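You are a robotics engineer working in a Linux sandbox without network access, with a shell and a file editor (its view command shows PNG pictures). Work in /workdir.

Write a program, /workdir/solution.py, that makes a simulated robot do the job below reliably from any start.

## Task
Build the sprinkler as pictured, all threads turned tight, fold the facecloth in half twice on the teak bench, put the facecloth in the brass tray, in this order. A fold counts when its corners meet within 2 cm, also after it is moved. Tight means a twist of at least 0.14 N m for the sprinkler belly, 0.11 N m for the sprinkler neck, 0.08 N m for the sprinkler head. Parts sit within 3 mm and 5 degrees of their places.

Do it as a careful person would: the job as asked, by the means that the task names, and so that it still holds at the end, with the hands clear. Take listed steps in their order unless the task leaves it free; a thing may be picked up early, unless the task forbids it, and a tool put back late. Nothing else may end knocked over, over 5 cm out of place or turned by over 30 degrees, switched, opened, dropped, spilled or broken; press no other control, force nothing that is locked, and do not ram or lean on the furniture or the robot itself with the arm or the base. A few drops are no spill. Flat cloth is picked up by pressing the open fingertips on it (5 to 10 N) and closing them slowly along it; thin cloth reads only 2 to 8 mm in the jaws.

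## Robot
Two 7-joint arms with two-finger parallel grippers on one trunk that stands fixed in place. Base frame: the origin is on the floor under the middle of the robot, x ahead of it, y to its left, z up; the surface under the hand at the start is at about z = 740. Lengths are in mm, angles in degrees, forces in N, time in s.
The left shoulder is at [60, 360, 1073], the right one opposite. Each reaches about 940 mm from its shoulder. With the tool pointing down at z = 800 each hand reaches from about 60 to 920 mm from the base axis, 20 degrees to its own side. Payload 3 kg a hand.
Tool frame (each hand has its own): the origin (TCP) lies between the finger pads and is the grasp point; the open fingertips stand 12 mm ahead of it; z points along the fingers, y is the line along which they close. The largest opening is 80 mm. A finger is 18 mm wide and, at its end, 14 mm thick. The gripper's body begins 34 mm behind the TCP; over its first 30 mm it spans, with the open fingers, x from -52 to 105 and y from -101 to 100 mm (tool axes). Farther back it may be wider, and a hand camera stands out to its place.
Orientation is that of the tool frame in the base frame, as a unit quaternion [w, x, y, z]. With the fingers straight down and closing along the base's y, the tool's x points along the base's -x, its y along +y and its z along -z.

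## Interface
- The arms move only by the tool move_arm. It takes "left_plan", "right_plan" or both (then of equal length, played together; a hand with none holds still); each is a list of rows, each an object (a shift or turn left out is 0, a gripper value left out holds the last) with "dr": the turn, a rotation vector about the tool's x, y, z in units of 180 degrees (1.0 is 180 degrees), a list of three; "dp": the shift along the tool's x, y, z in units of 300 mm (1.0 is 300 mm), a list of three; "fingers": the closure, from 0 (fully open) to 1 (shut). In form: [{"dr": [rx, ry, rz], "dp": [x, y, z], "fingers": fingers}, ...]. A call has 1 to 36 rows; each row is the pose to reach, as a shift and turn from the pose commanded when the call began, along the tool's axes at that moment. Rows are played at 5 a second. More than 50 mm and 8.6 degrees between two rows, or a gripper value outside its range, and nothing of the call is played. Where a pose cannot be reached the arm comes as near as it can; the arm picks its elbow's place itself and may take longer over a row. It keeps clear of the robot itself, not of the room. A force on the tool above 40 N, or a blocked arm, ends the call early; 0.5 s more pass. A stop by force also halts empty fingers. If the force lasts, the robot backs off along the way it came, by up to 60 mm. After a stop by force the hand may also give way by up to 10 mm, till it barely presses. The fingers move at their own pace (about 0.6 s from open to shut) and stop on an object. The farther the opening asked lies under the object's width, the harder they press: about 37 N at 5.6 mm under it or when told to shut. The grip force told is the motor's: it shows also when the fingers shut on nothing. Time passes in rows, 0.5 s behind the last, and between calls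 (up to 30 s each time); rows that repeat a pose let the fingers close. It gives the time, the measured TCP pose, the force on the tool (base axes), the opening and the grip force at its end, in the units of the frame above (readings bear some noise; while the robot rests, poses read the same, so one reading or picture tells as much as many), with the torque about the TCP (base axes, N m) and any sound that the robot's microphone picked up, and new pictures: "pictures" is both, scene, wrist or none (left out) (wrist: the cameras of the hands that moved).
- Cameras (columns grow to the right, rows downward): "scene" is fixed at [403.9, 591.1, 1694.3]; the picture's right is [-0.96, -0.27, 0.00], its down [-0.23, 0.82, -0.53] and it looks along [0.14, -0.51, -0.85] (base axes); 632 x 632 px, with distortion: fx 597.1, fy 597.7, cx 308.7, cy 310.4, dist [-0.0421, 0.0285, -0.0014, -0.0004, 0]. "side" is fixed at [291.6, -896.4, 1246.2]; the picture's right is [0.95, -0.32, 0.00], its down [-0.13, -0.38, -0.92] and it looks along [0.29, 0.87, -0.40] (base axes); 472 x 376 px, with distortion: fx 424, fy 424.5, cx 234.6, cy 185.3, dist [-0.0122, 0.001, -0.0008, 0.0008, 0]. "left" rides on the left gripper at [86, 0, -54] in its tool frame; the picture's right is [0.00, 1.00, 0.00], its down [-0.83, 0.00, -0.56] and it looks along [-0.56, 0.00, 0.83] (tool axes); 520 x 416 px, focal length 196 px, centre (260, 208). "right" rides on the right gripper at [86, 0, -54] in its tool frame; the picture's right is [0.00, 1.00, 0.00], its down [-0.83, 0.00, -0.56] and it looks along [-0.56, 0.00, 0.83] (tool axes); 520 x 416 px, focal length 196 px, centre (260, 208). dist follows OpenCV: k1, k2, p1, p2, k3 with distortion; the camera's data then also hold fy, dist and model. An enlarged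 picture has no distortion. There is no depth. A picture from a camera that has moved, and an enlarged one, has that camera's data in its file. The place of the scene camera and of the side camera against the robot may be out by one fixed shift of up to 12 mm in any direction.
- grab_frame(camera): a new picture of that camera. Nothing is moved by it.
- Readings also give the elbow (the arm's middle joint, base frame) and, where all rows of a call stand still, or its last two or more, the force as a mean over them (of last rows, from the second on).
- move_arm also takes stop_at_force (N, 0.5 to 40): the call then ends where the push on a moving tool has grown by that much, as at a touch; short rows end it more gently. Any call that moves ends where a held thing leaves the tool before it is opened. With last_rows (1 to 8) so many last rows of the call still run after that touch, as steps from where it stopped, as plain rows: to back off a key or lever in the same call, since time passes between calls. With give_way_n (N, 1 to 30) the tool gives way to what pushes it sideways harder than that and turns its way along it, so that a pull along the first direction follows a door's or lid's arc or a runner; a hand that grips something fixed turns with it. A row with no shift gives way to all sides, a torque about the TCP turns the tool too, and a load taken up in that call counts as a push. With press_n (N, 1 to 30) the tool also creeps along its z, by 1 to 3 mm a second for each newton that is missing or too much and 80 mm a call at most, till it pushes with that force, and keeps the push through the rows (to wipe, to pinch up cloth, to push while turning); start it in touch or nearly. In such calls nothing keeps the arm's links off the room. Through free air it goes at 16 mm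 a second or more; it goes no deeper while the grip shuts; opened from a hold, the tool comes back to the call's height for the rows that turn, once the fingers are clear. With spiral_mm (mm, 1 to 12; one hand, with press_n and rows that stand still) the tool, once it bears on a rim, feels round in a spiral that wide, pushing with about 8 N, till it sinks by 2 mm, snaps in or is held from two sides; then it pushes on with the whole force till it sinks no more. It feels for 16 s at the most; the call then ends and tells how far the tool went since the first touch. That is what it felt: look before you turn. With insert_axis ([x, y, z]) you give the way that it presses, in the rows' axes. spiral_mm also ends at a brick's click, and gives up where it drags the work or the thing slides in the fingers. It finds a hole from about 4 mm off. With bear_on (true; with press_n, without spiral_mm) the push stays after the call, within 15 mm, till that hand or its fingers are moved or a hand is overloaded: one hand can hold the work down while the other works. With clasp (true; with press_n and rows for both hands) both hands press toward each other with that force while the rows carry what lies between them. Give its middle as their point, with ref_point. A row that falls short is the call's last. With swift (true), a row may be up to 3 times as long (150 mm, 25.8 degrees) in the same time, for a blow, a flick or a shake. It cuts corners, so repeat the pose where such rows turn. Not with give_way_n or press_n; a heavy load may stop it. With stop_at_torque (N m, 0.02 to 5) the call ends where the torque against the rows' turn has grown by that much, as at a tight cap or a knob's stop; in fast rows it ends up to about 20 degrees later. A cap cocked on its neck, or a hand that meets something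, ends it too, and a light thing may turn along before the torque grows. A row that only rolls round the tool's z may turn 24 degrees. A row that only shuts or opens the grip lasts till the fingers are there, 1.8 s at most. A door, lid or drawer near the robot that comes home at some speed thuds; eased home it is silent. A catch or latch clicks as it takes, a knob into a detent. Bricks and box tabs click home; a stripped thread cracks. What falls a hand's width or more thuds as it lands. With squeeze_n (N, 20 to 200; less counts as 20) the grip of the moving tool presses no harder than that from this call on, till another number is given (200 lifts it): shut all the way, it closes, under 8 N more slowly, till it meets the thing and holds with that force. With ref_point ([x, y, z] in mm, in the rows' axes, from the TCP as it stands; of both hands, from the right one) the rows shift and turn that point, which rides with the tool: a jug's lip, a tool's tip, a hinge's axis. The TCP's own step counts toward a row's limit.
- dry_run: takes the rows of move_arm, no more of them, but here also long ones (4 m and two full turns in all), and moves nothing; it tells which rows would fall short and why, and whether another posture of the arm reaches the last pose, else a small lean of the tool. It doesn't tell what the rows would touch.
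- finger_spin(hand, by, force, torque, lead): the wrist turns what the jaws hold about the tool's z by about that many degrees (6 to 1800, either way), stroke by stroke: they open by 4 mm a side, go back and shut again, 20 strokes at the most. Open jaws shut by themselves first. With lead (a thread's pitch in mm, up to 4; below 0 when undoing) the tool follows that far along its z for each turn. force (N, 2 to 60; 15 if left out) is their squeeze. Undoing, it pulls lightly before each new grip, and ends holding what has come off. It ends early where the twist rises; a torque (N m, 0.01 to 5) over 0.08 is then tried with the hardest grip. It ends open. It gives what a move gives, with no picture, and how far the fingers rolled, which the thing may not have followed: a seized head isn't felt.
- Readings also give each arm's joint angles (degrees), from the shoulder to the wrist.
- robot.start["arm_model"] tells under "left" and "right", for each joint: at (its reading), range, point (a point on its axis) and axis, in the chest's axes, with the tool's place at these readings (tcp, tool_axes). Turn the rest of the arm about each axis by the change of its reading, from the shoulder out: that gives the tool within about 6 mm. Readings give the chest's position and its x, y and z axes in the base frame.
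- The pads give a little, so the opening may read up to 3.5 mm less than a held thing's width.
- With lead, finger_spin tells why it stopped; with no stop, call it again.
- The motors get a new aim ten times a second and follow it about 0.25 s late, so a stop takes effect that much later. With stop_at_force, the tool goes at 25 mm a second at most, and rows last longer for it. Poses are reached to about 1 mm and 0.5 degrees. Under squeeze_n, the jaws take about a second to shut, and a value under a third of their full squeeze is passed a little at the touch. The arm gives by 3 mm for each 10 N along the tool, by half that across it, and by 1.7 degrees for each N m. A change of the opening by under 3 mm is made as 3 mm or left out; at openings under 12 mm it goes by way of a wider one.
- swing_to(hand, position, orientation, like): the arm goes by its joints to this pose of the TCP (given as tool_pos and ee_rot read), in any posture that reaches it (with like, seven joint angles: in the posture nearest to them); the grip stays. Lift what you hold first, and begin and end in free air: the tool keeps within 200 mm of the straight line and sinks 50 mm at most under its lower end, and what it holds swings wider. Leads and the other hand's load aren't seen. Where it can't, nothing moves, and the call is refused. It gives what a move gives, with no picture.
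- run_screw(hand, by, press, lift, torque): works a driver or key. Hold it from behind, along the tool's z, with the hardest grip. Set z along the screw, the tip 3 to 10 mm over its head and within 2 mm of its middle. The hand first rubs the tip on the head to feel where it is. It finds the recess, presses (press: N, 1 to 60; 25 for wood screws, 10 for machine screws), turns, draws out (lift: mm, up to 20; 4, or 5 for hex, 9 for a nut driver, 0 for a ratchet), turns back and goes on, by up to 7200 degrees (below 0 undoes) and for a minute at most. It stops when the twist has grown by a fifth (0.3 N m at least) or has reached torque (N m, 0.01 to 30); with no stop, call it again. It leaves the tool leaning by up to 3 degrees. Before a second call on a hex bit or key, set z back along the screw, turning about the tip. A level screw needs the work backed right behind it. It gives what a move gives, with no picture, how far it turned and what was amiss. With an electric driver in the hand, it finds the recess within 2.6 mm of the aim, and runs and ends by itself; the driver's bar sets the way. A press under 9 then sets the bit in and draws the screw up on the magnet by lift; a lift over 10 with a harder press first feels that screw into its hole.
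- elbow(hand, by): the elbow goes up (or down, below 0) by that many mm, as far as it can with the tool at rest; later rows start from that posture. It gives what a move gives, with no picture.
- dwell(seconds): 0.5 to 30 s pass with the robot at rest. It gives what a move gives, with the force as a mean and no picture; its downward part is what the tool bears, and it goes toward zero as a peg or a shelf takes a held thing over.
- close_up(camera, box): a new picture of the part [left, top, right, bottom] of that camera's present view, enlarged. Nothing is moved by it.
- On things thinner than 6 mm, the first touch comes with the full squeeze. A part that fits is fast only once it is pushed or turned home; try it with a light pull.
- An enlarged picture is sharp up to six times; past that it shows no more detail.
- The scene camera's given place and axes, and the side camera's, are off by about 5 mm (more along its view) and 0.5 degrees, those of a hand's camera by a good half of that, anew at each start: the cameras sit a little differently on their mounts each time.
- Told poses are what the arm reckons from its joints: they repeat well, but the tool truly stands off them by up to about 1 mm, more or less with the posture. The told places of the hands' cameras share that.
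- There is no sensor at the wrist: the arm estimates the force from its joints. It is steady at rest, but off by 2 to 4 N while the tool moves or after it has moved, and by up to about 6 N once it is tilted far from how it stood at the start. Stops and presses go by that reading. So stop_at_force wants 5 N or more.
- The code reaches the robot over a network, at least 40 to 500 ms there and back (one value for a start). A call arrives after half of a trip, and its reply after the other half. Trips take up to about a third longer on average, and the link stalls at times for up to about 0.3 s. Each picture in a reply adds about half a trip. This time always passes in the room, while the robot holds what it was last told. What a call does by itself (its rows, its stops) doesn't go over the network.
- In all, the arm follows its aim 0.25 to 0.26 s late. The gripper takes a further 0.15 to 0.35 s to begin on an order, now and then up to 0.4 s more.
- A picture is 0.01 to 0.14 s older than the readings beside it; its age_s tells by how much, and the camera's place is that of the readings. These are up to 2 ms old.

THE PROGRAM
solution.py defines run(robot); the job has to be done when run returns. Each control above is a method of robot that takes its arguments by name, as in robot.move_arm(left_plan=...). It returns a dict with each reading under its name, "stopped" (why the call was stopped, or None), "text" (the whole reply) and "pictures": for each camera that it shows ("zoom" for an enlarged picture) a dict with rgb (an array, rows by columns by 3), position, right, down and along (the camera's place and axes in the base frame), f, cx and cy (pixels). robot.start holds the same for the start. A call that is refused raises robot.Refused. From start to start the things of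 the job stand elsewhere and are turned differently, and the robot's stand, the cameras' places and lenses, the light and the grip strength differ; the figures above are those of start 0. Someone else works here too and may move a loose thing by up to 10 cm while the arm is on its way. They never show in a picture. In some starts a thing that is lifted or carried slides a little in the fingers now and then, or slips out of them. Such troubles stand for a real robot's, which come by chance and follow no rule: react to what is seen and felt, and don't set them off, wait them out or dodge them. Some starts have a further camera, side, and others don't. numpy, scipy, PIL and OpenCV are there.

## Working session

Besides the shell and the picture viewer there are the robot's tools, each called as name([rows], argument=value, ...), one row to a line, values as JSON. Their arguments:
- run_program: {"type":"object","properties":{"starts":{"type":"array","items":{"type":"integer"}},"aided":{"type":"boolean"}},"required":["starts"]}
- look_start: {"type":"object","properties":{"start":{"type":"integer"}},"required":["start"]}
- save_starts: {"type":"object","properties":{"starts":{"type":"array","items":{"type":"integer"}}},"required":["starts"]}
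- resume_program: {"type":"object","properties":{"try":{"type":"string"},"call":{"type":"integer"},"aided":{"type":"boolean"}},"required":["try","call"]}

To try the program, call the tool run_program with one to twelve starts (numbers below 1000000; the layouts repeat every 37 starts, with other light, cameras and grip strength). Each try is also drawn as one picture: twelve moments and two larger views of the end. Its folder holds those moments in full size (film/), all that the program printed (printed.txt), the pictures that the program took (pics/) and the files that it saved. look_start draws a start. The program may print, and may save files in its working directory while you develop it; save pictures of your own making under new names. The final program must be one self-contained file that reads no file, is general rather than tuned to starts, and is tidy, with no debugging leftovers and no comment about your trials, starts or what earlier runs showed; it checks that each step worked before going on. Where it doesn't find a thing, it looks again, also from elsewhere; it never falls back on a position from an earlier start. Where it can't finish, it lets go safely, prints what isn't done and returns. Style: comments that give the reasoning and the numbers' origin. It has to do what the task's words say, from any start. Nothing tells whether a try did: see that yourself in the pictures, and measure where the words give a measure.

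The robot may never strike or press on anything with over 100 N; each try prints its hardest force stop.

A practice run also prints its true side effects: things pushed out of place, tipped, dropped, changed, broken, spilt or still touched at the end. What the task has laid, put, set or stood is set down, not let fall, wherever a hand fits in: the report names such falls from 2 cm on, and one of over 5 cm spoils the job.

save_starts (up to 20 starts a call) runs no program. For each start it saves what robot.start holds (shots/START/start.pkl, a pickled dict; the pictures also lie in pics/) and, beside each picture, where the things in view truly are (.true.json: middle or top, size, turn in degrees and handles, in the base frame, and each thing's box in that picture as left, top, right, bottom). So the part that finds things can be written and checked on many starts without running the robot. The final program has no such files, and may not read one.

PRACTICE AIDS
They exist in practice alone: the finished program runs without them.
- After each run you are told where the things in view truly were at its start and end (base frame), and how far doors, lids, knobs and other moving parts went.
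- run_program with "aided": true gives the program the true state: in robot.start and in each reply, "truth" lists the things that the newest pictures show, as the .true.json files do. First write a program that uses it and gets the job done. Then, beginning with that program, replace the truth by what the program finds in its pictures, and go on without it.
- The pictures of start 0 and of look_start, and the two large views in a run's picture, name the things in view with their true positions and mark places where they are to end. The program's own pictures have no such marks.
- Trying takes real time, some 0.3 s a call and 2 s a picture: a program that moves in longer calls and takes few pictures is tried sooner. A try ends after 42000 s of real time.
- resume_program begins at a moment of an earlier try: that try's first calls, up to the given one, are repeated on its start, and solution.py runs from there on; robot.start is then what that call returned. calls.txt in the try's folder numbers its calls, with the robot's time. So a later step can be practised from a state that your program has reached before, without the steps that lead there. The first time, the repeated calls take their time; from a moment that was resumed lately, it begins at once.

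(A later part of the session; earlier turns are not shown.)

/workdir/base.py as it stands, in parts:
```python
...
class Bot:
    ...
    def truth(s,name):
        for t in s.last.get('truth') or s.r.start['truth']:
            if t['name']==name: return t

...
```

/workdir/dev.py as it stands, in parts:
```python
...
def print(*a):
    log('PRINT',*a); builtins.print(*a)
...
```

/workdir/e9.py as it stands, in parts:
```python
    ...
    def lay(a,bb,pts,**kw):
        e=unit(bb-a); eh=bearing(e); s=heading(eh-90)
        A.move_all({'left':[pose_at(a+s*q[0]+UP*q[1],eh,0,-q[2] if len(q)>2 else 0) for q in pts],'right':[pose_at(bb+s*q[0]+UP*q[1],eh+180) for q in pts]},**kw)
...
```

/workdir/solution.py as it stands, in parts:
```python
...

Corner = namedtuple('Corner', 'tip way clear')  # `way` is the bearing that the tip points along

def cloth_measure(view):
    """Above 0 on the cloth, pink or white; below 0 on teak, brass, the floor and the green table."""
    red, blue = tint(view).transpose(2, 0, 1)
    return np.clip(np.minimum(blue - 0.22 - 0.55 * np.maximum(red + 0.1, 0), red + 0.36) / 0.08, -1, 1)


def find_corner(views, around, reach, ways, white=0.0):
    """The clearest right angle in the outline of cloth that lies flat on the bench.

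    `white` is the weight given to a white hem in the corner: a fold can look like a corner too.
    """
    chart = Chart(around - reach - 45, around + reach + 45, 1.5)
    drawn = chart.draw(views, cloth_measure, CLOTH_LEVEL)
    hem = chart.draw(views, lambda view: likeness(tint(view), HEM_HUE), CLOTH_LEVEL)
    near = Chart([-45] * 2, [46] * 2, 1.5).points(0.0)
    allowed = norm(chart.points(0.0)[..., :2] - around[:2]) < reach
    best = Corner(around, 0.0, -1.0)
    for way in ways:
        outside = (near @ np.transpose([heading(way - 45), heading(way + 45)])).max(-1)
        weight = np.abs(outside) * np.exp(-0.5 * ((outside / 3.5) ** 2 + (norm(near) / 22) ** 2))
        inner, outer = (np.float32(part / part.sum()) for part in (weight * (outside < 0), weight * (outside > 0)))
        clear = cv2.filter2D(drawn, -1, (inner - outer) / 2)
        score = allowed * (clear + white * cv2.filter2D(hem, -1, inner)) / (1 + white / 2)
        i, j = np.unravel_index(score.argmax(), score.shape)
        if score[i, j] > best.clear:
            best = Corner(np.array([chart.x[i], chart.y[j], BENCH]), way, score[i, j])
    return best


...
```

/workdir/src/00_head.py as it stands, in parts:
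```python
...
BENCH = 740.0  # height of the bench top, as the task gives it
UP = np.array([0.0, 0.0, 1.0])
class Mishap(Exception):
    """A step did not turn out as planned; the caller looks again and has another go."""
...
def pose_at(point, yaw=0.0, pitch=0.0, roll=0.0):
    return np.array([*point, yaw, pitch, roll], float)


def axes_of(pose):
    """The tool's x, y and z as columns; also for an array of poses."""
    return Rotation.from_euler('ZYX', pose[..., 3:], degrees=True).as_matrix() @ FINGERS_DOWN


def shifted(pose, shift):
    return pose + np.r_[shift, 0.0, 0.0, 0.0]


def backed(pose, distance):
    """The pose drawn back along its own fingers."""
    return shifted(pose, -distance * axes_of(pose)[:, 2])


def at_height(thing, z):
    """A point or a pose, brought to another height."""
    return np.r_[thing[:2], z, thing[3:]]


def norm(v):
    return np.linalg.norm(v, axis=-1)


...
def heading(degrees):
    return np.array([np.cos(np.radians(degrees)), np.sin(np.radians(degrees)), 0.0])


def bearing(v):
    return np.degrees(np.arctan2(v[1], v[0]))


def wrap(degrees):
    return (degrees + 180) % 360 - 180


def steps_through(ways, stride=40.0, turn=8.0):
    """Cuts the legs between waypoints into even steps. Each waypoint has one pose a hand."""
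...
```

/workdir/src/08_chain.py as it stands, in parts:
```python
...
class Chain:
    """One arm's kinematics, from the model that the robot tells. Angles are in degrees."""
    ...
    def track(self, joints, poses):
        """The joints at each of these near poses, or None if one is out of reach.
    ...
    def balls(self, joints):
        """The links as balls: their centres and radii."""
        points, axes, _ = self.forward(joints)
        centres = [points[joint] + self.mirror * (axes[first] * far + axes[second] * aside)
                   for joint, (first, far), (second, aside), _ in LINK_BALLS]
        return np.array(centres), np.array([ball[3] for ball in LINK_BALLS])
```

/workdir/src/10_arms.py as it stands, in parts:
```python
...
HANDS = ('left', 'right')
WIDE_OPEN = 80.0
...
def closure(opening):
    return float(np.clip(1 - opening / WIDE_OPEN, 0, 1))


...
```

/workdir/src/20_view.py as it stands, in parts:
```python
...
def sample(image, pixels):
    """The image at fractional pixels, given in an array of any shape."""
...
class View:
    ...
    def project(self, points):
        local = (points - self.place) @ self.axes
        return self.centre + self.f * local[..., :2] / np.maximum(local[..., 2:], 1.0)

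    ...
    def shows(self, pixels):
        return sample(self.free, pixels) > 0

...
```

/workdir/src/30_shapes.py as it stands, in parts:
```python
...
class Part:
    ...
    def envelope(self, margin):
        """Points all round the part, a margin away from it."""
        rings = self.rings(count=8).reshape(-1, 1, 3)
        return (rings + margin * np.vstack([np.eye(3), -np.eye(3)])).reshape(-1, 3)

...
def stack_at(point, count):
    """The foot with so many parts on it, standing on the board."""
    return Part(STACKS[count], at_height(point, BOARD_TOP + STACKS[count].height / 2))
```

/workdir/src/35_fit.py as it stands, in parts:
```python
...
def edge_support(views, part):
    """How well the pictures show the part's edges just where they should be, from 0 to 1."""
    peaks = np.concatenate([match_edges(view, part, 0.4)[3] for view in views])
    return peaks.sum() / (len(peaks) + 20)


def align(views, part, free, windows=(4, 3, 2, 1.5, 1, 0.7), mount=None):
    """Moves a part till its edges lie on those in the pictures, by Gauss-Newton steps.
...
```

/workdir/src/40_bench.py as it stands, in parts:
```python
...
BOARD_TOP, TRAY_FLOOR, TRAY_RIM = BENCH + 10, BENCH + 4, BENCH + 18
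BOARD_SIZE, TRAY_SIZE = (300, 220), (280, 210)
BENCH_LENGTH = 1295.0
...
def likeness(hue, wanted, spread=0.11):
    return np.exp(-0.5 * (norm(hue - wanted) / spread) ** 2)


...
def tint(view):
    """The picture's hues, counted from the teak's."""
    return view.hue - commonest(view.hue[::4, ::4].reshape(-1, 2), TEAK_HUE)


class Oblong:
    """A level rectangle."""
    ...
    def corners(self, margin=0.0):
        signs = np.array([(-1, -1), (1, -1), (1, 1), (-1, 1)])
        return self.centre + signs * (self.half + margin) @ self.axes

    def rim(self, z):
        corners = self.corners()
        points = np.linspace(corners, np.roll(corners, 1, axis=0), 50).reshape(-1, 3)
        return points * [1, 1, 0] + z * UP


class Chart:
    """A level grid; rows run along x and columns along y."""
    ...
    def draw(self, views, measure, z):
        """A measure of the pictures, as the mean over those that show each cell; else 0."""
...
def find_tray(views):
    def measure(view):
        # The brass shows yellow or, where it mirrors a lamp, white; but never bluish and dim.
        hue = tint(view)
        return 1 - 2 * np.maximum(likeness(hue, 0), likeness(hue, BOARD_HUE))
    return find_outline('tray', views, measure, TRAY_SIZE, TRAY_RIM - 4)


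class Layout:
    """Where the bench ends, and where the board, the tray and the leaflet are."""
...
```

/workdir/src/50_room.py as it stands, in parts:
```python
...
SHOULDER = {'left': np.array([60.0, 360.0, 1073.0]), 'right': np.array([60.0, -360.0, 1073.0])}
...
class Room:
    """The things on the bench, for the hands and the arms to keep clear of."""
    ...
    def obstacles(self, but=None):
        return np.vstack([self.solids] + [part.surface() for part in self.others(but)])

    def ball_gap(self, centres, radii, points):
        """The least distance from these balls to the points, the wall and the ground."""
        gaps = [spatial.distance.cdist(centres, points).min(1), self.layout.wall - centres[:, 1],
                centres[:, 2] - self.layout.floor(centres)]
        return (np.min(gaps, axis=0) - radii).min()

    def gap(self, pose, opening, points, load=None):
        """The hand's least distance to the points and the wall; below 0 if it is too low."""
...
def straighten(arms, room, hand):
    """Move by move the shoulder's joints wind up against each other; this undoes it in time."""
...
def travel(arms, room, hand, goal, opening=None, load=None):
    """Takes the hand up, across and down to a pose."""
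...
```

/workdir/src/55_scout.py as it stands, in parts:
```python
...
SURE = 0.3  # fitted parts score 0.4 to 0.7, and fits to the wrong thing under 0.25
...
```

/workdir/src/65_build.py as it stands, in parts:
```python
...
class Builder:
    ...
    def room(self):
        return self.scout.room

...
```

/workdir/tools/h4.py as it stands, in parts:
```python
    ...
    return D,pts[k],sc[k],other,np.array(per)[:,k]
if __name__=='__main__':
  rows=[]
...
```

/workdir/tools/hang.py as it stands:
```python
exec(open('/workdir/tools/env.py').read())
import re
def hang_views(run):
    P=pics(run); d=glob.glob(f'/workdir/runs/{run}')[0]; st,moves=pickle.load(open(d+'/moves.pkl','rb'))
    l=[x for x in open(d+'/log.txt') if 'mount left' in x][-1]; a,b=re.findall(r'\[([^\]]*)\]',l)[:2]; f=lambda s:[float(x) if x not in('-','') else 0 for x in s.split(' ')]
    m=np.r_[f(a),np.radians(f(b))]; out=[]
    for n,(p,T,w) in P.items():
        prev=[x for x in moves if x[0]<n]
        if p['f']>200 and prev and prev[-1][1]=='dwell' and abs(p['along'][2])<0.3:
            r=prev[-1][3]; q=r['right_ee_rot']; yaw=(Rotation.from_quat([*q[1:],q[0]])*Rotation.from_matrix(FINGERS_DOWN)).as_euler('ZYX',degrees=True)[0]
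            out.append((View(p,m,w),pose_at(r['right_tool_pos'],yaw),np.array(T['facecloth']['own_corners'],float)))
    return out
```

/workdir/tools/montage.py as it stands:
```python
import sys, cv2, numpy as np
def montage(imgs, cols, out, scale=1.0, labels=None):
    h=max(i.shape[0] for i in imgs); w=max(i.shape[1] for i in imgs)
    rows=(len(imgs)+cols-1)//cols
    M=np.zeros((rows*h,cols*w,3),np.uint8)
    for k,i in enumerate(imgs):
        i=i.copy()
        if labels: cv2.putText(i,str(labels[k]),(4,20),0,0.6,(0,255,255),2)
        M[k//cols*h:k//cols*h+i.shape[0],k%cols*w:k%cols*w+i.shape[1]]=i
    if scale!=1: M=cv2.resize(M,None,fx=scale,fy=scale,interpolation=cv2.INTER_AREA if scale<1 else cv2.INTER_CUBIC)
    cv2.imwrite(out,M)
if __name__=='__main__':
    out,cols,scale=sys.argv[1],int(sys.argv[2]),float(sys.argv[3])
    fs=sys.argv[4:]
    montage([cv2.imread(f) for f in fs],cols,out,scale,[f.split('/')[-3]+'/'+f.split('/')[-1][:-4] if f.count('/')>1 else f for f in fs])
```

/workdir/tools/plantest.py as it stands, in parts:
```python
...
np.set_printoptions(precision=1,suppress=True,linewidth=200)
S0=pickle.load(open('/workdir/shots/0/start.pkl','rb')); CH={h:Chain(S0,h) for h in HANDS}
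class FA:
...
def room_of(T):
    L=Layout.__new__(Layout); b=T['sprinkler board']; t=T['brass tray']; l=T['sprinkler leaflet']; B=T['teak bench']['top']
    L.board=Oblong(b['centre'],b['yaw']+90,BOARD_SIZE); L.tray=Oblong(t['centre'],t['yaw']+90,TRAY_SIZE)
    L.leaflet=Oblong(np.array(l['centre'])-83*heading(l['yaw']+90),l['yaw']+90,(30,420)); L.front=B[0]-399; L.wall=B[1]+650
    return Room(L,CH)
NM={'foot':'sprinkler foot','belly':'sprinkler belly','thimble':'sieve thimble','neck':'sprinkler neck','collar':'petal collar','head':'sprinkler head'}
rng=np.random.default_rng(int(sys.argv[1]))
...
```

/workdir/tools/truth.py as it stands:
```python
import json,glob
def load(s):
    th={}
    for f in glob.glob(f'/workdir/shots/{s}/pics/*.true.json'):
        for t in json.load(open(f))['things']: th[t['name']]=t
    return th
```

```bash
cd /workdir && cat > tools/lay.py <<'E'
exec(open('/workdir/tools/env.py').read())
import truth
np.set_printoptions(precision=1,suppress=True,linewidth=200)
S0=pickle.load(open('/workdir/shots/0/start.pkl','rb')); CH={h:Chain(S0,h) for h in HANDS}
def room_of(T):
    L=Layout.__new__(Layout); b=T['sprinkler board']; t=T['brass tray']; B=T['teak bench']['top']
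    l=T.get('sprinkler leaflet') or dict(centre=[b['centre'][0]+400,b['centre'][1],0],yaw=-90)
    L.board=Oblong(b['centre'],b['yaw']+90,BOARD_SIZE); L.tray=Oblong(t['centre'],t['yaw']+90,TRAY_SIZE)
    L.leaflet=Oblong(np.array(l['centre'])-83*heading(l['yaw']+90),l['yaw']+90,(30,420)); L.front=B[0]-399; L.wall=B[1]+650
    R=Room(L,CH); R.parts['foot']=stack_at(np.array(T['sprinkler foot']['centre']),5); return R
ROOMS=[room_of(truth.load(st)) for st in range(37)]
if __name__=='__main__':
    im=np.full((4*330,10*200,3),255,np.uint8)[:,:1600]; im=np.full((5*260,8*220,3),255,np.uint8)
    for k,R in enumerate(ROOMS):
        L=R.layout; x0=L.front; yR=L.wall-1297; ox,oy=220*(k%8),260*(k//8)
        P=lambda p:(int(ox+110-(p[1]+50)*0.22),int(oy+255-p[0]*0.22))
        def poly(q,c): cv2.polylines(im,[np.array([P(p) for p in q])],True,c,1,cv2.LINE_AA)
        poly([(x0,430),(x0,yR+150),(x0+150,yR),(x0+798,yR),(x0+798,430)],(0,0,0))
        poly(L.tray.corners(),(0,160,200)); 
        f=L.leaflet.centre-15*L.leaflet.axes[0]; poly([np.clip(f+L.leaflet.axes[0]*d+L.leaflet.axes[1]*w,-999,[2000,430,2000]) for d,w in((0,-210),(0,210),(193,210),(193,-210))],(200,0,0))
        cv2.circle(im,P(R.parts['foot'].centre),8,(0,128,0),1)
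        eh=-20; e=heading(eh); s=heading(eh-90); a=np.array([x0+80,0,BENCH]); a[1]=min(q[1]-(q[0]-a[0])*np.tan(np.radians(eh)) for q in L.tray.corners())-45
        poly([a,a+400*e,a+400*e+140*s,a+140*s],(200,0,200)); poly([a-120*s,a+400*e-120*s],(0,0,255))
        for h,r in (('left',790),('right',790)): 
            t=np.radians(np.arange(-90,91,5)); q=SHOULDER[h][:2]+r*np.c_[np.cos(t),np.sin(t)]; q=q[(q[:,1]<430)&(q[:,1]>-530)]; cv2.polylines(im,[np.array([P(p) for p in q])],False,(170,170,170),1,cv2.LINE_AA)
        cv2.putText(im,str(k),(ox+5,oy+250),0,0.5,(0,0,0))
    cv2.imwrite('v/a.png',im)
E
python3 tools/lay.py
```

```text
(no output)
```

View /workdir/v/a.png

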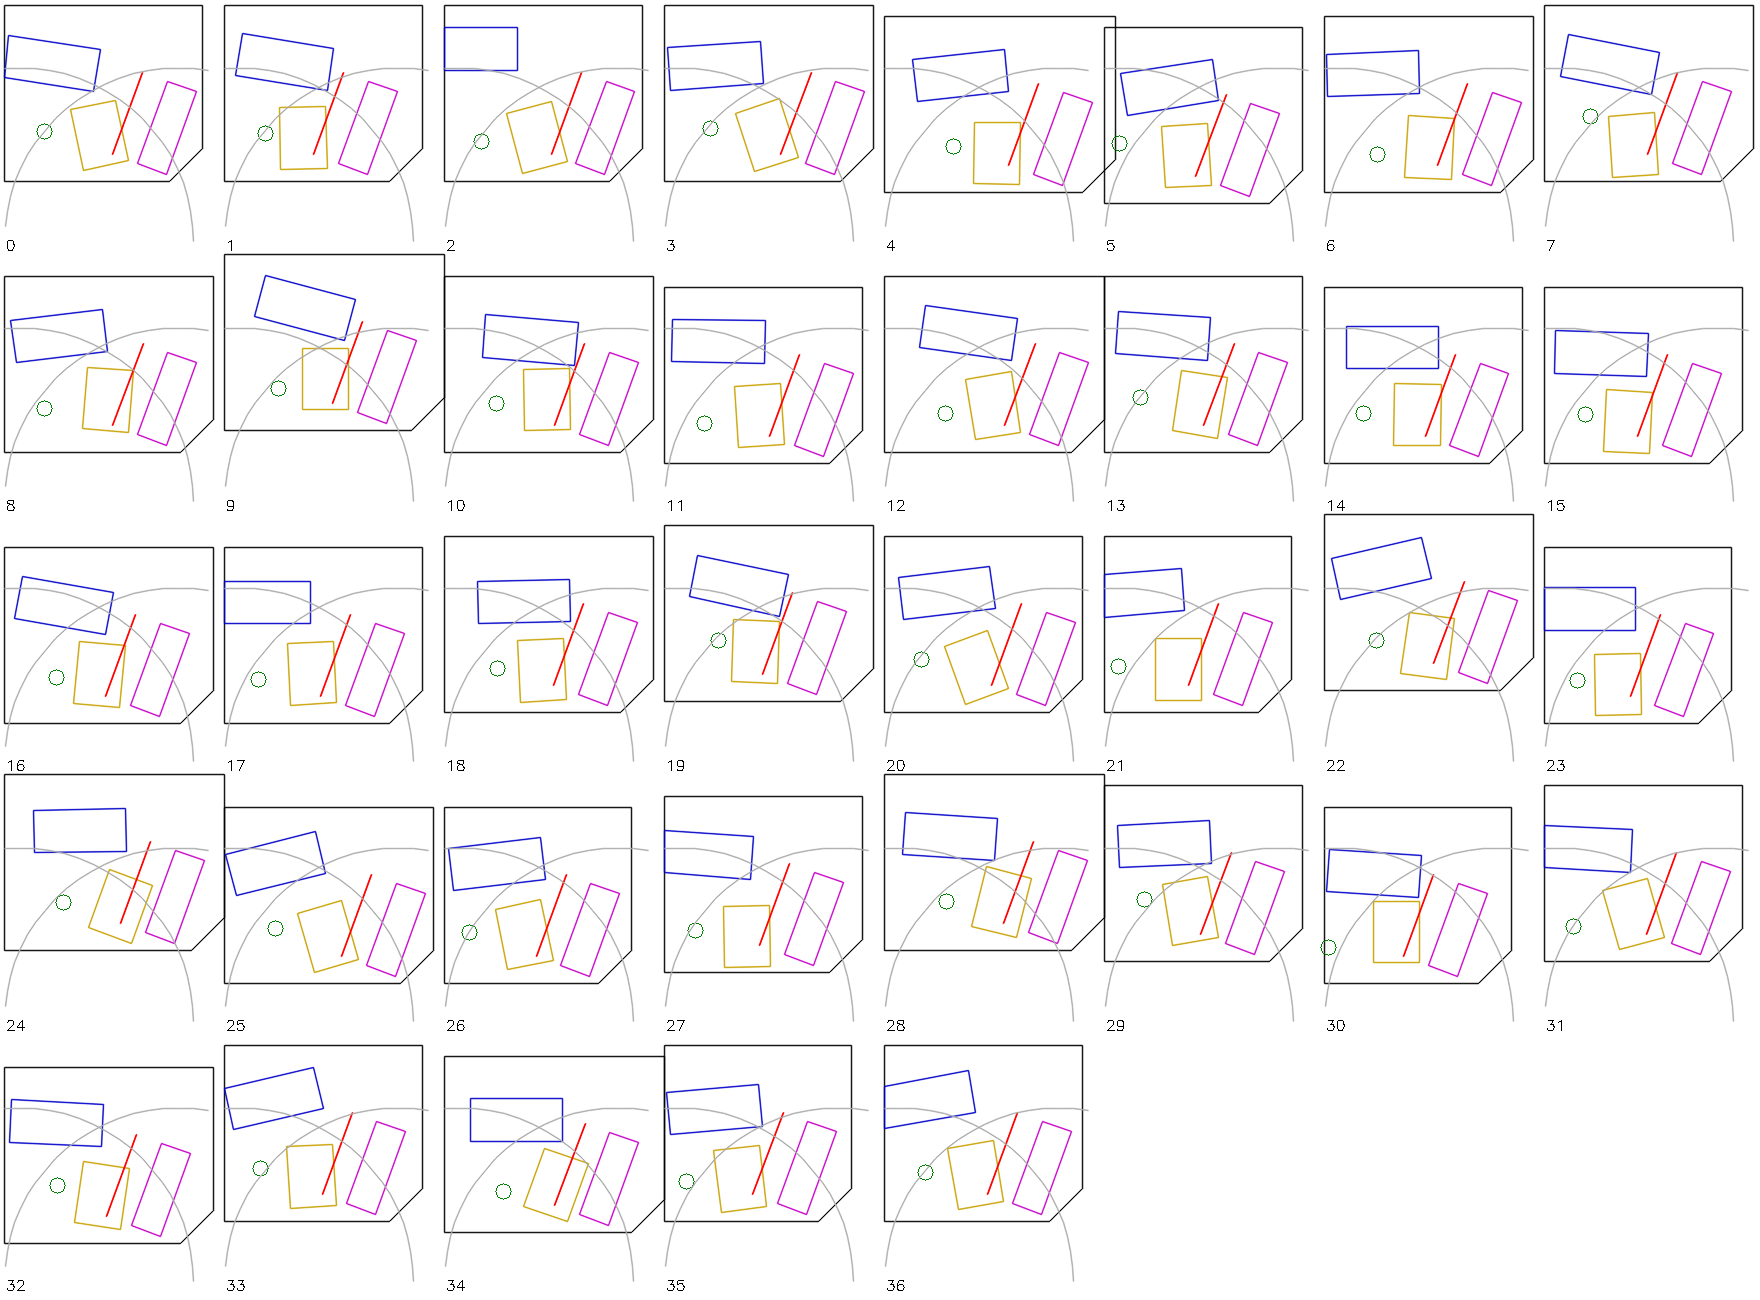

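```bash
cd /workdir && cat > src/70_cloth.py <<'E'


# ---------------------------------------------------------------- the facecloth in pictures
CLOTH_LONG, CLOTH_SHORT, CLOTH_THICK = 397.0, 280.0, 5.0  # measured from pictures
HEM_HUE = np.array([-0.22, 0.33])

Corner = namedtuple('Corner', 'tip way clear')  # `way` is the bearing that the tip points along


def cloth_measure(view):
    """Above 0 on the cloth, pink or white; below 0 on teak, brass, the floor and the green table."""
    red, blue = tint(view).transpose(2, 0, 1)
    return np.clip(np.minimum(blue - 0.22 - 0.55 * np.maximum(red + 0.1, 0), red + 0.36) / 0.08, -1, 1)


def pink_measure(view):
    """Above 0 on the pink alone, even against the red floor; 0 where glare leaves no hue."""
    red, blue = view.hue.transpose(2, 0, 1)
    pink = np.clip(np.minimum(red + blue - 0.28, 2 * blue + 0.25) / 0.12, -1, 1)
    return np.where(view.rgb[..., 0] > 250, np.maximum(pink, 0), pink)


def largest_patch(mask):
    labels = ndimage.label(ndimage.binary_opening(mask, iterations=2))[0]
    return labels == np.bincount(labels.ravel(), minlength=2)[1:].argmax() + 1


def wedge(first, last, size):
    """Weights, on a grid of 1.5 mm, just inside and just outside the angle between two bearings."""
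    near = Chart([-45] * 2, [46] * 2, 1.5).points(0.0)
    outside = (near @ np.transpose([heading(first - 90), heading(last + 90)])).max(-1)
    weight = np.abs(outside) * np.exp(-0.5 * ((outside / 3.5) ** 2 + (norm(near) / size) ** 2))
    return [np.float32(part / part.sum()) for part in (weight * (outside < 0), weight * (outside > 0))]


def find_corner(view, chart, allowed, ways, white=0.0):
    """The clearest right angle in the outline of cloth that lies flat on the bench.

    `white` is the weight given to a white hem in the corner: a fold can look like a corner too.
    """
    level = BENCH + CLOTH_THICK / 2
    drawn = chart.draw([view], cloth_measure, level)
    hem = chart.draw([view], lambda view: likeness(tint(view), HEM_HUE), level)
    corners = []
    for way in ways:
        inner, outer = wedge(way + 135, way + 225, 22)
        clear = cv2.filter2D(drawn, -1, (inner - outer) / 2)
        score = allowed * (clear + white * cv2.filter2D(hem, -1, inner)) / (1 + white / 2)
        i, j = np.unravel_index(score.argmax(), score.shape)
        corners.append(Corner(np.array([chart.x[i], chart.y[j], BENCH]), way, score[i, j]))
    return max(corners, key=lambda corner: corner.clear)


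class Hanging:
    """The cloth under the right hand, drawn on the upright plane through the pinch along x."""
    STEP, WIDE = 1.5, 180

    def __init__(self, view, pinch):
        self.view, self.pinch = view, pinch
        down, across = np.mgrid[0:580:self.STEP, -self.WIDE:self.WIDE:self.STEP]
        pixels = view.project(pinch[:3] + across[..., None] * heading(0) - down[..., None] * UP)
        drawn = np.float32(sample(np.float32(pink_measure(view)), pixels) * view.shows(pixels))
        self.length = down[largest_patch(drawn > 0.2)].max(initial=0)
        # The corner's long edge runs up to the pinch; its short one runs inward and down.
        fits = []
        for slope in (10, 30, 50):
            kernel = np.subtract(*wedge(194, 270 + slope, 16)) / 2
            fits.append(np.where(across > 0, cv2.filter2D(drawn, -1, kernel),
                                 cv2.filter2D(drawn, -1, kernel[:, ::-1])))
        # A straight edge fits by half. The blur allows for the cloth's swaying as it is turned.
        tips = np.clip((np.max(fits, axis=0) - 0.55) / 0.35, 0, 1)
        beyond = ndimage.distance_transform_edt(drawn < -0.2) * self.STEP
        self.votes = np.float32(cv2.GaussianBlur(ndimage.maximum_filter(tips, 3), (0, 0), 1.2)
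                                - np.clip((beyond - 5) / 15, 0, 1))

    def vote(self, points):
        """Up to 1 for points of the hand's frame that show as a tip; down to -1 off the cloth."""
        camera = self.view.place - self.pinch[:3]
        rays = Rotation.from_euler('z', self.pinch[3], degrees=True).apply(points) - camera
        x, _, z = (camera - rays * camera[1] / rays[:, 1:2]).T
        return sample(self.votes, np.c_[x + self.WIDE, -z] / self.STEP)


def find_hanging_corner(hangings):
    """The far end of the long edge, as the hand's frame has it, and the votes for it.

    The cloth turns with the hand as one body. The edge is about 90 mm shorter than the diagonal
    that hangs lowest, which tells its end from the bulges of the folds.
    """
    length = np.median([hanging.length for hanging in hangings])
    angle, out, edge = np.mgrid[-180:180:3.0, 50:131:3.0, length - 112:length - 71:2.0].reshape(3, -1)
    points = (heading(angle * np.ones(1)) if False else np.c_[np.cos(np.radians(angle)), np.sin(np.radians(angle)), 0 * angle]) * out[:, None] - np.sqrt(edge ** 2 - out ** 2)[:, None] * UP
    votes = sum(hanging.vote(points) for hanging in hangings)
    return points[votes.argmax()], votes.max()


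class Edge:
    """A straight edge on the bench, with axes along it, across it to its right, and up."""

    def __init__(self, start, end):
        self.start, self.length = at_height(start, BENCH), norm((end - start)[:2])
        self.yaw = bearing(end - start)
        self.axes = np.array([heading(self.yaw), heading(self.yaw - 90), UP])

    def at(self, along, across, height=0.0):
        return self.start + np.stack(np.broadcast_arrays(along, across, height), -1) @ self.axes


def measure_piece(view, edge, width, height):
    """The four corners of the folded cloth that lies along an edge, and how well it fills them.

    The corners come as (along, across): both on the edge's own side, then both on the other.
    """
    along, across = np.mgrid[-50:edge.length + 50:1.0, -50:width + 50:1.0]
    pixels = view.project(edge.at(along, across, height))
    cloth = largest_patch(sample(np.float32(cloth_measure(view)), pixels) * view.shows(pixels) > 0)
    if cloth.sum() < edge.length * width / 2:
        raise Mishap('the cloth was not where it had been laid')
    cells = np.c_[along[cloth], across[cloth]]
    corners = []
    for way in np.array([(-1, -1), (1, -1), (-1, 1), (1, 1)]):
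        # Each corner is where the two edges near it meet; its very tip may be round.
        outward = cells * way
        near = outward[(outward > outward[outward.sum(1).argmax()] - 45).all(1)]
        corners.append(np.percentile(near, 99, axis=0) * way)
    corners = np.array(corners)
    return corners, len(cells) / cv2.contourArea(np.float32(corners[[0, 1, 3, 2]]))
E
python3 - <<'E'
s=open('/workdir/src/70_cloth.py').read()
a=s.index("    points = (heading(angle * np.ones"); b=s.index("    votes = sum(")
s=s[:a]+"    points = heading(angle) * out[:, None] - np.sqrt(edge ** 2 - out ** 2)[:, None] * UP\n"+s[b:]
open('/workdir/src/70_cloth.py','w').write(s)
s=open('/workdir/src/00_head.py').read()
s=s.replace("    return np.array([np.cos(np.radians(degrees)), np.sin(np.radians(degrees)), 0.0])","    angle = np.radians(degrees)\n    return np.stack([np.cos(angle), np.sin(angle), 0 * angle], -1)")
open('/workdir/src/00_head.py','w').write(s)
E
cat > src/75_fold.py <<'E'


# ---------------------------------------------------------------- folding the facecloth
# The cloth is lifted by a corner, and the left hand catches the next one as it hangs. Laid down
# so, its trailing edge lies straight. Taken up by that edge, it is laid down again and folded
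# back on itself. The right hand alone makes the second fold and carries the cloth to the tray.
PARK = {hand: pose_at(SHOULDER[hand] + [530, 0, 20]) for hand in HANDS}
STRIP_YAW = -20.0  # slanted, so that the right arm reaches the far end past the left hand
HANG_HEIGHT = 1330.0  # the diagonal hangs clear of the bench, and the arm still reaches
PINCH_PUSH = 7
# The jaws' opening for a pinch, how far in from the edge it is made, and the widths that the
# jaws then read. Fingers that start close together gather the upper layers only.
Pinch = namedtuple('Pinch', 'opening inset least most')
SINGLE = Pinch(36, 17, 1.5, 12)
DOUBLE = Pinch(54, 33, 6.5, 14)
FOURFOLD = Pinch(72, 44, 14, 30)
FOLD2 = dict(across=45, beyond=40, height=36)
CARRY = dict(across=55)


def check(condition, otherwise):
    if not condition:
        raise Mishap(otherwise)


class Folder:
    """Folds the facecloth twice between the tray and the bench's right end, and lays it in the tray."""

    def __init__(self, arms, eyes, room):
        self.arms, self.eyes, self.room = arms, eyes, room
        self.front, self.end = room.layout.front, room.layout.wall - BENCH_LENGTH
        self.hook = np.array([self.front + 200, self.end + 160, HANG_HEIGHT])
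        self.calibrated = False
        self.attempt = 0

    def fold(self):
        """Returns whether the cloth lies folded in the tray. After a mishap it starts afresh."""
        for self.attempt in range(12):
            try:
                self.free_the_left_hand()
                if not self.calibrated:
                    self.calibrate()
                self.catch_corner(self.hang_by_corner())
                strip = self.fold_lengthwise(self.lay_out())
                self.put_in_tray(self.fold_across(strip))
                return True
            except Mishap as mishap:
                print(f'Facecloth: {mishap}.')
        return False

    def holds(self, hand):
        return SINGLE.least < self.arms.width(hand) < FOURFOLD.most

    def go(self, hand, pose, opening=None):
        travel(self.arms, self.room, hand, pose, opening)

    def calibrate(self):
        """Measures how the right camera sits on its hand, with the sprinkler as the mark."""
        stack = self.room.parts['foot']
        spot = at_height(stack.centre + [-60, -260, 0], 1060)
        views = []
        for turn in (-25, 25):
            self.go('right', pose_at(spot, bearing(stack.centre - spot) + turn), WIDE_OPEN)
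            views.append(self.eyes.closer('right', stack.envelope(18)))
        mount = np.zeros(6)
        align(views, stack, (0, 0, 0, 0), (12, 8, 6, 4, 3, 2, 1.5, 1, 0.7, 0.7), mount)
        log('  mount right', mount[:3], np.degrees(mount[3:]), edge_support(views, stack))
        if edge_support(views, stack) > SURE:  # else the told place, some 3 mm off, has to do
            self.eyes.mount['right'] = mount
        self.calibrated = True

    def pinch(self, hand, pose, pinch):
        """Presses the open fingertips on the cloth and closes them slowly along it."""
        arms = self.arms
        arms.move(hand, at_height(pose, BENCH + 80), opening=pinch.opening)
        arms.feel(hand, at_height(pose, BENCH + 8))
        arms.grip([hand], pinch.opening, press_n=PINCH_PUSH)
        log('  pressed', hand, arms.pose(hand)[2] - BENCH)
        openings = np.r_[np.arange(pinch.opening, 0, -5), [0] * 5]
        arms.play({hand: [{'fingers': closure(opening)} for opening in openings]}, press_n=PINCH_PUSH)
        log('  pinched', hand, arms.pose(hand)[2] - BENCH, 'w', arms.width(hand))
        check(pinch.least < arms.width(hand) < pinch.most, 'a pinch did not take the cloth as meant')

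    def open_slowly(self, hands, opening):
        openings = np.r_[np.arange(self.arms.width(hands[-1]) + 6, opening, 7), opening, opening]
        self.arms.play({hand: [{'fingers': closure(step)} for step in openings] for hand in hands})

    def free_the_left_hand(self):
        """Parks the left hand. Cloth that it holds alone is set down first."""
        arms = self.arms
        if self.holds('left') and not self.holds('right'):
            self.go('right', shifted(PARK['right'], [60, -120, 60]))
            self.go('left', pose_at(self.strip_edge().at(40, 20, 50), STRIP_YAW))
        if self.holds('left'):
            self.open_slowly(['left'], 48)
        arms.move('left', backed(arms.pose('left'), 90 * (arms.pose('left')[2] < 1040)))
        self.go('left', PARK['left'], WIDE_OPEN)
        straighten(arms, self.room, 'left')

    def strip_edge(self):
        """Where the open edge of the first fold is to lie: as far left as the tray lets it."""
        edge = Edge(np.array([self.front + 80, 0, 0]), np.array([self.front + 80, 0, 0]) + heading(STRIP_YAW))
        past = ((self.room.layout.tray.corners() - edge.start) @ edge.axes[1]).max() + 42
        start = edge.start + [0, past / edge.axes[1, 1], 0]
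        return Edge(start, start + CLOTH_LONG * edge.axes[0])

    def corner_near(self, hand, spot, reach, ways):
        square = Oblong(spot, 0, (2 * reach + 80,) * 2)
        chart = Chart(spot - reach - 45, spot + reach + 45, 1.5)
        return find_corner(self.eyes.closer(hand, square.corners()), chart,
                           norm(chart.points(BENCH) - spot) < reach, ways)

    def pick_up(self):
        """Pinches the clearest corner of the heap or, where none shows, the heap's middle."""
        arms, layout = self.arms, self.room.layout
        straighten(arms, self.room, 'right')
        aside = heading(137 * self.attempt) * min(20 * self.attempt, 50)
        self.go('right', pose_at(np.array([self.front + 190, self.end + 230, 1090]) + aside, pitch=10), WIDE_OPEN)
        view = self.eyes.whole('right')
        chart = Chart((self.front - 40, self.end - 100), (self.front + 640, self.end + 720), 1.5)
        points = chart.points(BENCH)
        heap = largest_patch(chart.draw([view], pink_measure, BENCH + 10) > 0.2)
        check(heap.sum() > 3000, 'the cloth was not seen')
        # The jaws must come down on the bench or in the tray, and never astride its rim.
        level = ((np.abs(layout.tray.outside(points)) > 40) & (points[..., 0] > self.front + 25)
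                 & (norm(points - at_height(SHOULDER['right'], BENCH)) < 790))
        beside = ndimage.distance_transform_edt(~heap) * chart.step < 45  # the hem is not pink
        corner = find_corner(view, chart, level & beside, range(-180, 180, 6), white=0.5)
        log('  heap', heap.sum(), corner.tip, corner.way, corner.clear)
        yaw = (corner.way - 90 + 95) % 360 - 95
        yaw -= 180 * (yaw > 185)
        if corner.clear > 0.55:
            self.go('right', pose_at(corner.tip + UP * 170, yaw))
            corner = self.corner_near('right', corner.tip, 20, corner.way + np.arange(-15, 16, 3))
            log('  corner', corner.tip, corner.way, corner.clear)
            check(corner.clear > 0.5, 'the corner was not where it had been')
            spot = corner.tip - 19 * heading(corner.way)
        else:
            spot = points.reshape(-1, 3)[(ndimage.distance_transform_edt(heap) * level).argmax()]
            self.go('right', pose_at(spot + UP * 170, yaw))
        self.pinch('right', pose_at(spot, yaw), SINGLE._replace(most=FOURFOLD.most))
        # Rising over the heap's middle takes the cloth up without dragging it about.
        arms.move('right', pose_at(at_height((points[heap].mean(0) + spot) / 2, 1000), yaw), stride=25)

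    def trail_down(self, length):
        """Draws the hanging cloth down away from the robot, so that its lowest corner trails."""
        yaw = self.arms.pose('right')[3]
        self.arms.move('right', *[pose_at((self.front + x, self.hook[1], BENCH + max(height, 50)), yaw) for x, height in (
            (120, length + 20), (250, length - 60), (340, length - 190), (360, 50))], stride=20)
        self.open_slowly(['right'], 48)

    def hang_by_corner(self):
        """Gets the cloth to hang by one corner. Returns the long edge's other end, from the pinch."""
        arms = self.arms
        if not self.holds('right'):
            self.pick_up()
        arms.move('right', pose_at(self.hook, 170), stride=25)
        # The left camera looks level from here, with room for the cloth to turn before it.
        arms.move('left', pose_at(self.hook + [0, 330, -250], -60), pose_at(self.hook + [0, 290, -290], -90, -55))
        frame = self.hook + np.array([(x, 0, z) for x in (-150, 150) for z in (-140, -540)])
        hangings, votes = [], 0
        for yaw in range(170, -91, -20):
            arms.move('right', pose_at(self.hook, yaw), turn=5)
            arms.robot.dwell(seconds=0.8)
            hangings.append(Hanging(self.eyes.closer('left', frame), arms.pose('right')))
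            length = np.median([hanging.length for hanging in hangings])
            if length < 435:  # well short of the diagonal: the pinch is not at a corner
                break
            tip, votes = find_hanging_corner(hangings)
            if votes > 2.4 and yaw < wrap(45 - bearing(tip)) + 90:
                break
        log('  hang', length, len(hangings), votes and (bearing(tip), norm(tip[:2]), tip[2]), votes)
        if length < 435 or votes < 1.5 or abs(wrap(45 - bearing(tip))) > 145:
            self.go('left', PARK['left'])
            self.trail_down(length)
            raise Mishap('it did not hang with a corner to catch')
        return tip

    def catch_corner(self, tip):
        """Turns that corner toward the left hand, which takes it from the side."""
        arms = self.arms
        arms.move('right', pose_at(self.hook, wrap(45 - bearing(tip)) + 45), turn=5)
        # Jaws that open wider, or reach deeper, catch the next fold as well.
        catch = pose_at(self.hook + [0, norm(tip[:2]) - 8, tip[2] + 14], -90, -80)
        arms.move('left', backed(catch, 100), opening=48)
        probe('catch', catch)
        arms.move('left', catch, stride=20)
        arms.grip(['left'], 0)
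        arms.grip(['left'], 0)
        log('  caught', arms.width('left'))
        check(SINGLE.least < arms.width('left') < 5, 'the left hand did not catch the corner alone')

    def both(self, edge, inset, *stations, turned=180):
        """Ways for both hands, over the two ends of an edge, through (across, height) stations."""
        # The left hand leans toward its shoulder as it goes across, for that is at its reach's end.
        return {'left': [pose_at(edge.at(inset, across, height), edge.yaw, 0, -np.clip((across - 30) / 4, 0, 18))
                         for across, height in stations],
                'right': [pose_at(edge.at(edge.length - inset, across, height), edge.yaw + turned)
                          for across, height in stations]}

    def lay_tail(self, span, hang, turned=180):
        """Lays the lower part of the hanging cloth flat. Returns its edge as it then lies."""
        edge = self.strip_edge()
        # Set down steeply, the edge tucks under; so it is drawn on as soon as it touches.
        self.arms.move_all(self.both(edge, (CLOTH_LONG - span) / 2, (-90, hang + 20), (-20, hang - 12),
                                     (90, hang - 60), (100, 130), turned=turned), stride=15)
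        return self.find_tail()

    def find_tail(self):
        edge = self.strip_edge()
        near, far = [self.corner_near(hand, edge.at(along, 0), 60, edge.yaw + way + np.arange(-30, 31, 3))
                     for hand, along, way in (('left', 0, 135), ('right', CLOTH_LONG, 45))]
        tail = Edge(near.tip, far.tip)
        log('  tail', (near.tip - edge.start) @ edge.axes.T, (far.tip - edge.start) @ edge.axes.T, tail.length,
            near.way - tail.yaw - 135, far.way - tail.yaw - 45, near.clear, far.clear)
        probe('tail', tail)
        check(min(near.clear, far.clear) > 0.6 and abs(tail.length - CLOTH_LONG) < 20,
              'its edge did not come to lie straight')
        return tail

    def lay_out(self):
        """Spreads the cloth between the hands, lays it down and lets go. Returns the straight edge."""
        arms, edge = self.arms, self.strip_edge()
        left, right = arms.pose('left'), arms.pose('right')
        span = norm((left - right)[:3]) - 10  # no more than this lies between the hands
        # The long edge leaves the jaws to one side or the other; at the start it is always the same.
        turned = TURNED if self.attempt // 2 % 2 == 0 else 0
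        ways = self.both(edge, (CLOTH_LONG - span) / 2, (-70, 320), turned=turned)
        arms.move_all({'left': [pose_at(left[:3] + [0, 100, 80], -70, -45), *ways['left']],
                       'right': [pose_at(right[:3] + [60, 0, -130], (right[3] + edge.yaw + turned) / 2),
                                 *ways['right']]}, stride=25, turn=6)
        self.lay_tail(span, 270, turned)
        arms.move_all(self.both(edge, (CLOTH_LONG - span) / 2, (100, 55), turned=turned), stride=15)
        self.open_slowly(HANDS, SINGLE.opening)
        arms.move_all(self.both(edge, (CLOTH_LONG - span) / 2, (100, 100), (70, 160), turned=turned), stride=20)
        arms.move_all(self.both(edge, 14, (70, 160)))
        return self.find_tail()

    def fold_lengthwise(self, tail):
        """Takes the cloth up by the straight edge and lays that on the other. Returns the open edge."""
        arms, inset = self.arms, 14
        ways = self.both(tail, inset, (SINGLE.inset, 100))
        arms.move_all(ways)
        for hand in HANDS:
            self.pinch(hand, ways[hand][0], SINGLE)
        arms.move_all(self.both(tail, inset + 1, (40, 60), (60, 200), (-20, 300)), stride=20)
        span = tail.length - 2 * inset - 2
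        tail = self.lay_tail(span, 255)
        # Let go just over the lower layer, the pinched rim flips out 15 mm beyond the jaws.
        inset = (tail.length - span) / 2
        arms.move_all(self.both(tail, inset, (40, 65), (15, 38), (15, 26)), stride=10)
        self.open_slowly(HANDS, SINGLE.opening)
        arms.move_all(self.both(tail, inset, (15, 60), (15, 170)), stride=15)
        arms.move('left', at_height(arms.pose('left'), 1090), PARK['left'])
        return self.inspect(tail, 2 * CLOTH_THICK)

    def inspect(self, edge, height):
        """Looks straight down on the folded cloth. Returns its open edge, if the layers match."""
        width = CLOTH_SHORT / 2
        self.arms.move('right', pose_at(edge.at(edge.length / 2, width / 2 - 60, 230), edge.yaw + 90, -10), opening=WIDE_OPEN)
        view = self.eyes.closer('right', edge.at([-40, edge.length + 40], [[-40], [width + 40]]).reshape(-1, 3))
        corners, full = measure_piece(view, edge, width, height - CLOTH_THICK / 2)
        log('  piece', corners, full, 'L', corners[[1, 3], 0] - corners[[0, 2], 0], 'W', corners[2:, 1] - corners[:2, 1])
        probe('piece', edge)
        return Edge(edge.at(*corners[0]), edge.at(*corners[1]))

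    def fold_across(self, strip):
        """Lays the strip's far end on its near end. Returns the open edge of the pad."""
        arms, yaw, across = self.arms, strip.yaw + 90, FOLD2['across']
        spot = strip.at(strip.length - DOUBLE.inset, across)
        arms.move('right', pose_at(spot + UP * 150, yaw))
        self.pinch('right', pose_at(spot, yaw), DOUBLE)
        # The end goes over in an arch, a little lower than would pull at the fold.
        land = FOLD2['beyond']
        arms.move('right', *[pose_at(strip.at(along, across, height), yaw) for along, height in (
            (strip.length - 55, 60), (strip.length / 2, 150), (land + 30, 75), (land, FOLD2['height']))], stride=12)
        probe('placed', strip)
        self.open_slowly(['right'], DOUBLE.opening)
        arms.move('right', pose_at(strip.at(land, across, 120), yaw), stride=12)
        return self.inspect(Edge(strip.start, strip.at(strip.length / 2, 0)), 4 * CLOTH_THICK)

    def put_in_tray(self, pad):
        """Takes the pad by its open end, which keeps the corners together, and lays it in the tray."""
        arms, layout, across, inset = self.arms, self.room.layout, CARRY['across'], FOURFOLD.inset
        self.go('right', pose_at(at_height(layout.tray.centre, 1060) + [-40, 0, 0]))
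        layout.tray = find_tray([self.eyes.whole('right')])
        start = layout.tray.centre + np.array([-pad.length, CLOTH_SHORT / 2]) / 2 @ layout.tray.axes
        place = Edge(start, start + pad.length * layout.tray.axes[0])
        self.go('right', pose_at(pad.at(inset, across, 150), pad.yaw + 90))
        self.pinch('right', pose_at(pad.at(inset, across), pad.yaw + 90), FOURFOLD)
        rest = arms.pose('right')[2] - BENCH + TRAY_FLOOR - BENCH
        hang = pad.length - inset
        arms.move('right', *[pose_at(pad.at(along, across, height), pad.yaw + 90)
                             for along, height in ((inset + 15, 70), (pad.length - 50, hang + 60))], stride=12)
        probe('lifted', pad)
        arms.move('right', *[pose_at(place.at(along, across, height), place.yaw + 90) for along, height in (
            (pad.length + 10, hang + 60), (pad.length + 10, hang + 15), (pad.length - 50, hang - 25),
            (inset + 25, 65), (inset, rest + 4))], stride=12)
        probe('down', place)
        self.open_slowly(['right'], FOURFOLD.opening)
        arms.move('right', pose_at(place.at(inset, across, 130), place.yaw + 90), stride=12)
        self.inspect(place, 4 * CLOTH_THICK + TRAY_FLOOR - BENCH)
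E
cat > tools/reach.py <<'E'
# offline: runs the Folder's choreography on a fake robot that only tracks the joints
exec(open('/workdir/tools/lay.py').read().split("if __name__")[0])
def probe(*a): pass
def log(*a): pass
TURNED=int(sys.argv[1])
class FA:
    def __init__(s,room):
        s.room=room; s.chain=CH; s.p={h:pose_at(S0[h+'_tool_pos']) for h in HANDS}; s.q={h:CH[h].told.copy() for h in HANDS}; s.w={h:80 for h in HANDS}; s.robot=s; s.worst={}; s.pts=room.obstacles(); s.tag=''
    def dwell(s,**k): pass
    def pose(s,h): return s.p[h].copy()
    def joints(s,h): return s.q[h]
    def width(s,h): return s.w[h]
    def note(s,k,v):
        import inspect
        if v<s.worst.get(k,(1e9,))[0]: s.worst[k]=(round(v),[f.function for f in inspect.stack() if f.function in dir(Folder)][0])
    def move_all(s,ways,opening=None,**k):
        hands=list(ways); pts=np.array([[s.p[h],*ways[h]] for h in hands]).swapaxes(0,1)
        for st in steps_through(pts,40,10):
            for h,p in zip(hands,st):
                q=CH[h].track(s.q[h],p[None])
                if q is None: s.note('FAIL '+h,-norm(backed(p,207)[:3]-SHOULDER[h]))
                else: s.q[h]=q[0]
                s.p[h]=p; s.note('reach '+h,740-norm(backed(p,207)[:3]-SHOULDER[h]))
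                s.note('link',s.room.ball_gap(*CH[h].balls(s.q[h]),s.pts))
                if p[2]>800: s.note('hand',s.room.gap(p,40,s.pts))
            B=[CH[h].balls(s.q[h]) for h in HANDS]
            B=[(np.vstack([c,s.p[h][:3]+np.array([[0,-65,-65],[0,65,-65],[65,0,-70]])@axes_of(s.p[h]).T]),np.r_[r,42,42,45]) for (c,r),h in zip(B,HANDS)]
            s.note('arms',(spatial.distance.cdist(B[0][0],B[1][0])-B[0][1][:,None]-B[1][1]).min())
    def move(s,h,*w,**k): s.move_all({h:w},**k)
    def feel(s,h,*w,**k): s.move(h,*[at_height(x,max(x[2],755)) for x in w]); return False
    def grip(s,*a,**k): pass
    def play(s,*a,**k): pass
    def unwind(s,h): s.q[h]=CH[h].track(CH[h].told,steps_through([pose_at(S0[h+'_tool_pos']),s.p[h]]))[-1]; s.note('unwound',0)
def check(*a): pass
class F2(Folder):
    def find_tail(s): return s.strip_edge()
    def inspect(s,edge,h):
        try: Folder.inspect(s,edge,h)
        except AttributeError: pass
        return edge
class FE:
    def closer(s,*a): return None
    def whole(s,*a): return None
for k in (map(int,sys.argv[2].split(',')) if len(sys.argv)>2 else range(37)):
    R=ROOMS[k]; A=FA(R); F=F2(A,FE(),R); find_tray=lambda v:R.layout.tray
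    try:
        F.free_the_left_hand()
        try: F.calibrate()
        except Exception as e:
            if isinstance(e,Mishap): raise
        F.go('right',pose_at((F.front+190,F.end+230,1090),pitch=10)); F.go('right',pose_at((F.front+350,F.end+200,900),-40))
        A.move('right',pose_at(F.hook,170)); F.trail_down(480)
        A.move('right',pose_at(F.hook,170)); A.move('left',pose_at(F.hook+[0,330,-250],-60),pose_at(F.hook+[0,290,-290],-90,-55)); A.move('right',pose_at(F.hook,-90))
        F.catch_corner(np.array([0,100,-382.])); F.put_in_tray(F.fold_across(F.fold_lengthwise(F.lay_out())))
    except Mishap as e:
        import traceback; print('MISHAP',e,[f.name for f in traceback.extract_tb(e.__traceback__)][1:])
    lim={'reach left':12,'reach right':12,'link':40,'hand':35,'arms':50}
    print(k,{a:b for a,b in A.worst.items() if b[0]<lim.get(a,1)})
E
time python3 tools/reach.py 180 2>&1 | cut -c1-230
```

```text
Traceback (most recent call last):
  File "/workdir/tools/reach.py", line 53, in <module>
    A.move('right',pose_at(F.hook,170)); A.move('left',pose_at(F.hook+[0,330,-250],-60),pose_at(F.hook+[0,290,-290],-90,-55)); A.move('right',pose_at(F.hook,-90))
                                         ~~~~~~^^^^^^^^^^^^^^^^^^^^^^^^^^^^^^^^^^^^^^^^^^^^^^^^^^^^^^^^^^^^^^^^^^^^^^^^^^^^^^
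  File "/workdir/tools/reach.py", line 29, in move
    def move(s,h,*w,**k): s.move_all({h:w},**k)
                          ~~~~~~~~~~^^^^^^^^^^^
  File "/workdir/tools/reach.py", line 23, in move_all
    s.p[h]=p; s.note('reach '+h,740-norm(backed(p,207)[:3]-SHOULDER[h]))
              ~~~~~~^^^^^^^^^^^^^^^^^^^^^^^^^^^^^^^^^^^^^^^^^^^^^^^^^^^^
  File "/workdir/tools/reach.py", line 15, in note
    if v<s.worst.get(k,(1e9,))[0]: s.worst[k]=(round(v),[f.function for f in inspect.stack() if f.function in dir(Folder)][0])
                                                        ~~~~~~~~~~~~~~~~~~~~~~~~~~~~~~~~~~~~~~~~~~~~~~~~~~~~~~~~~~~~~~~~~~^^^
IndexError: list index out of range
real	0m1.071s
user	0m1.035s
sys	0m0.118s
```

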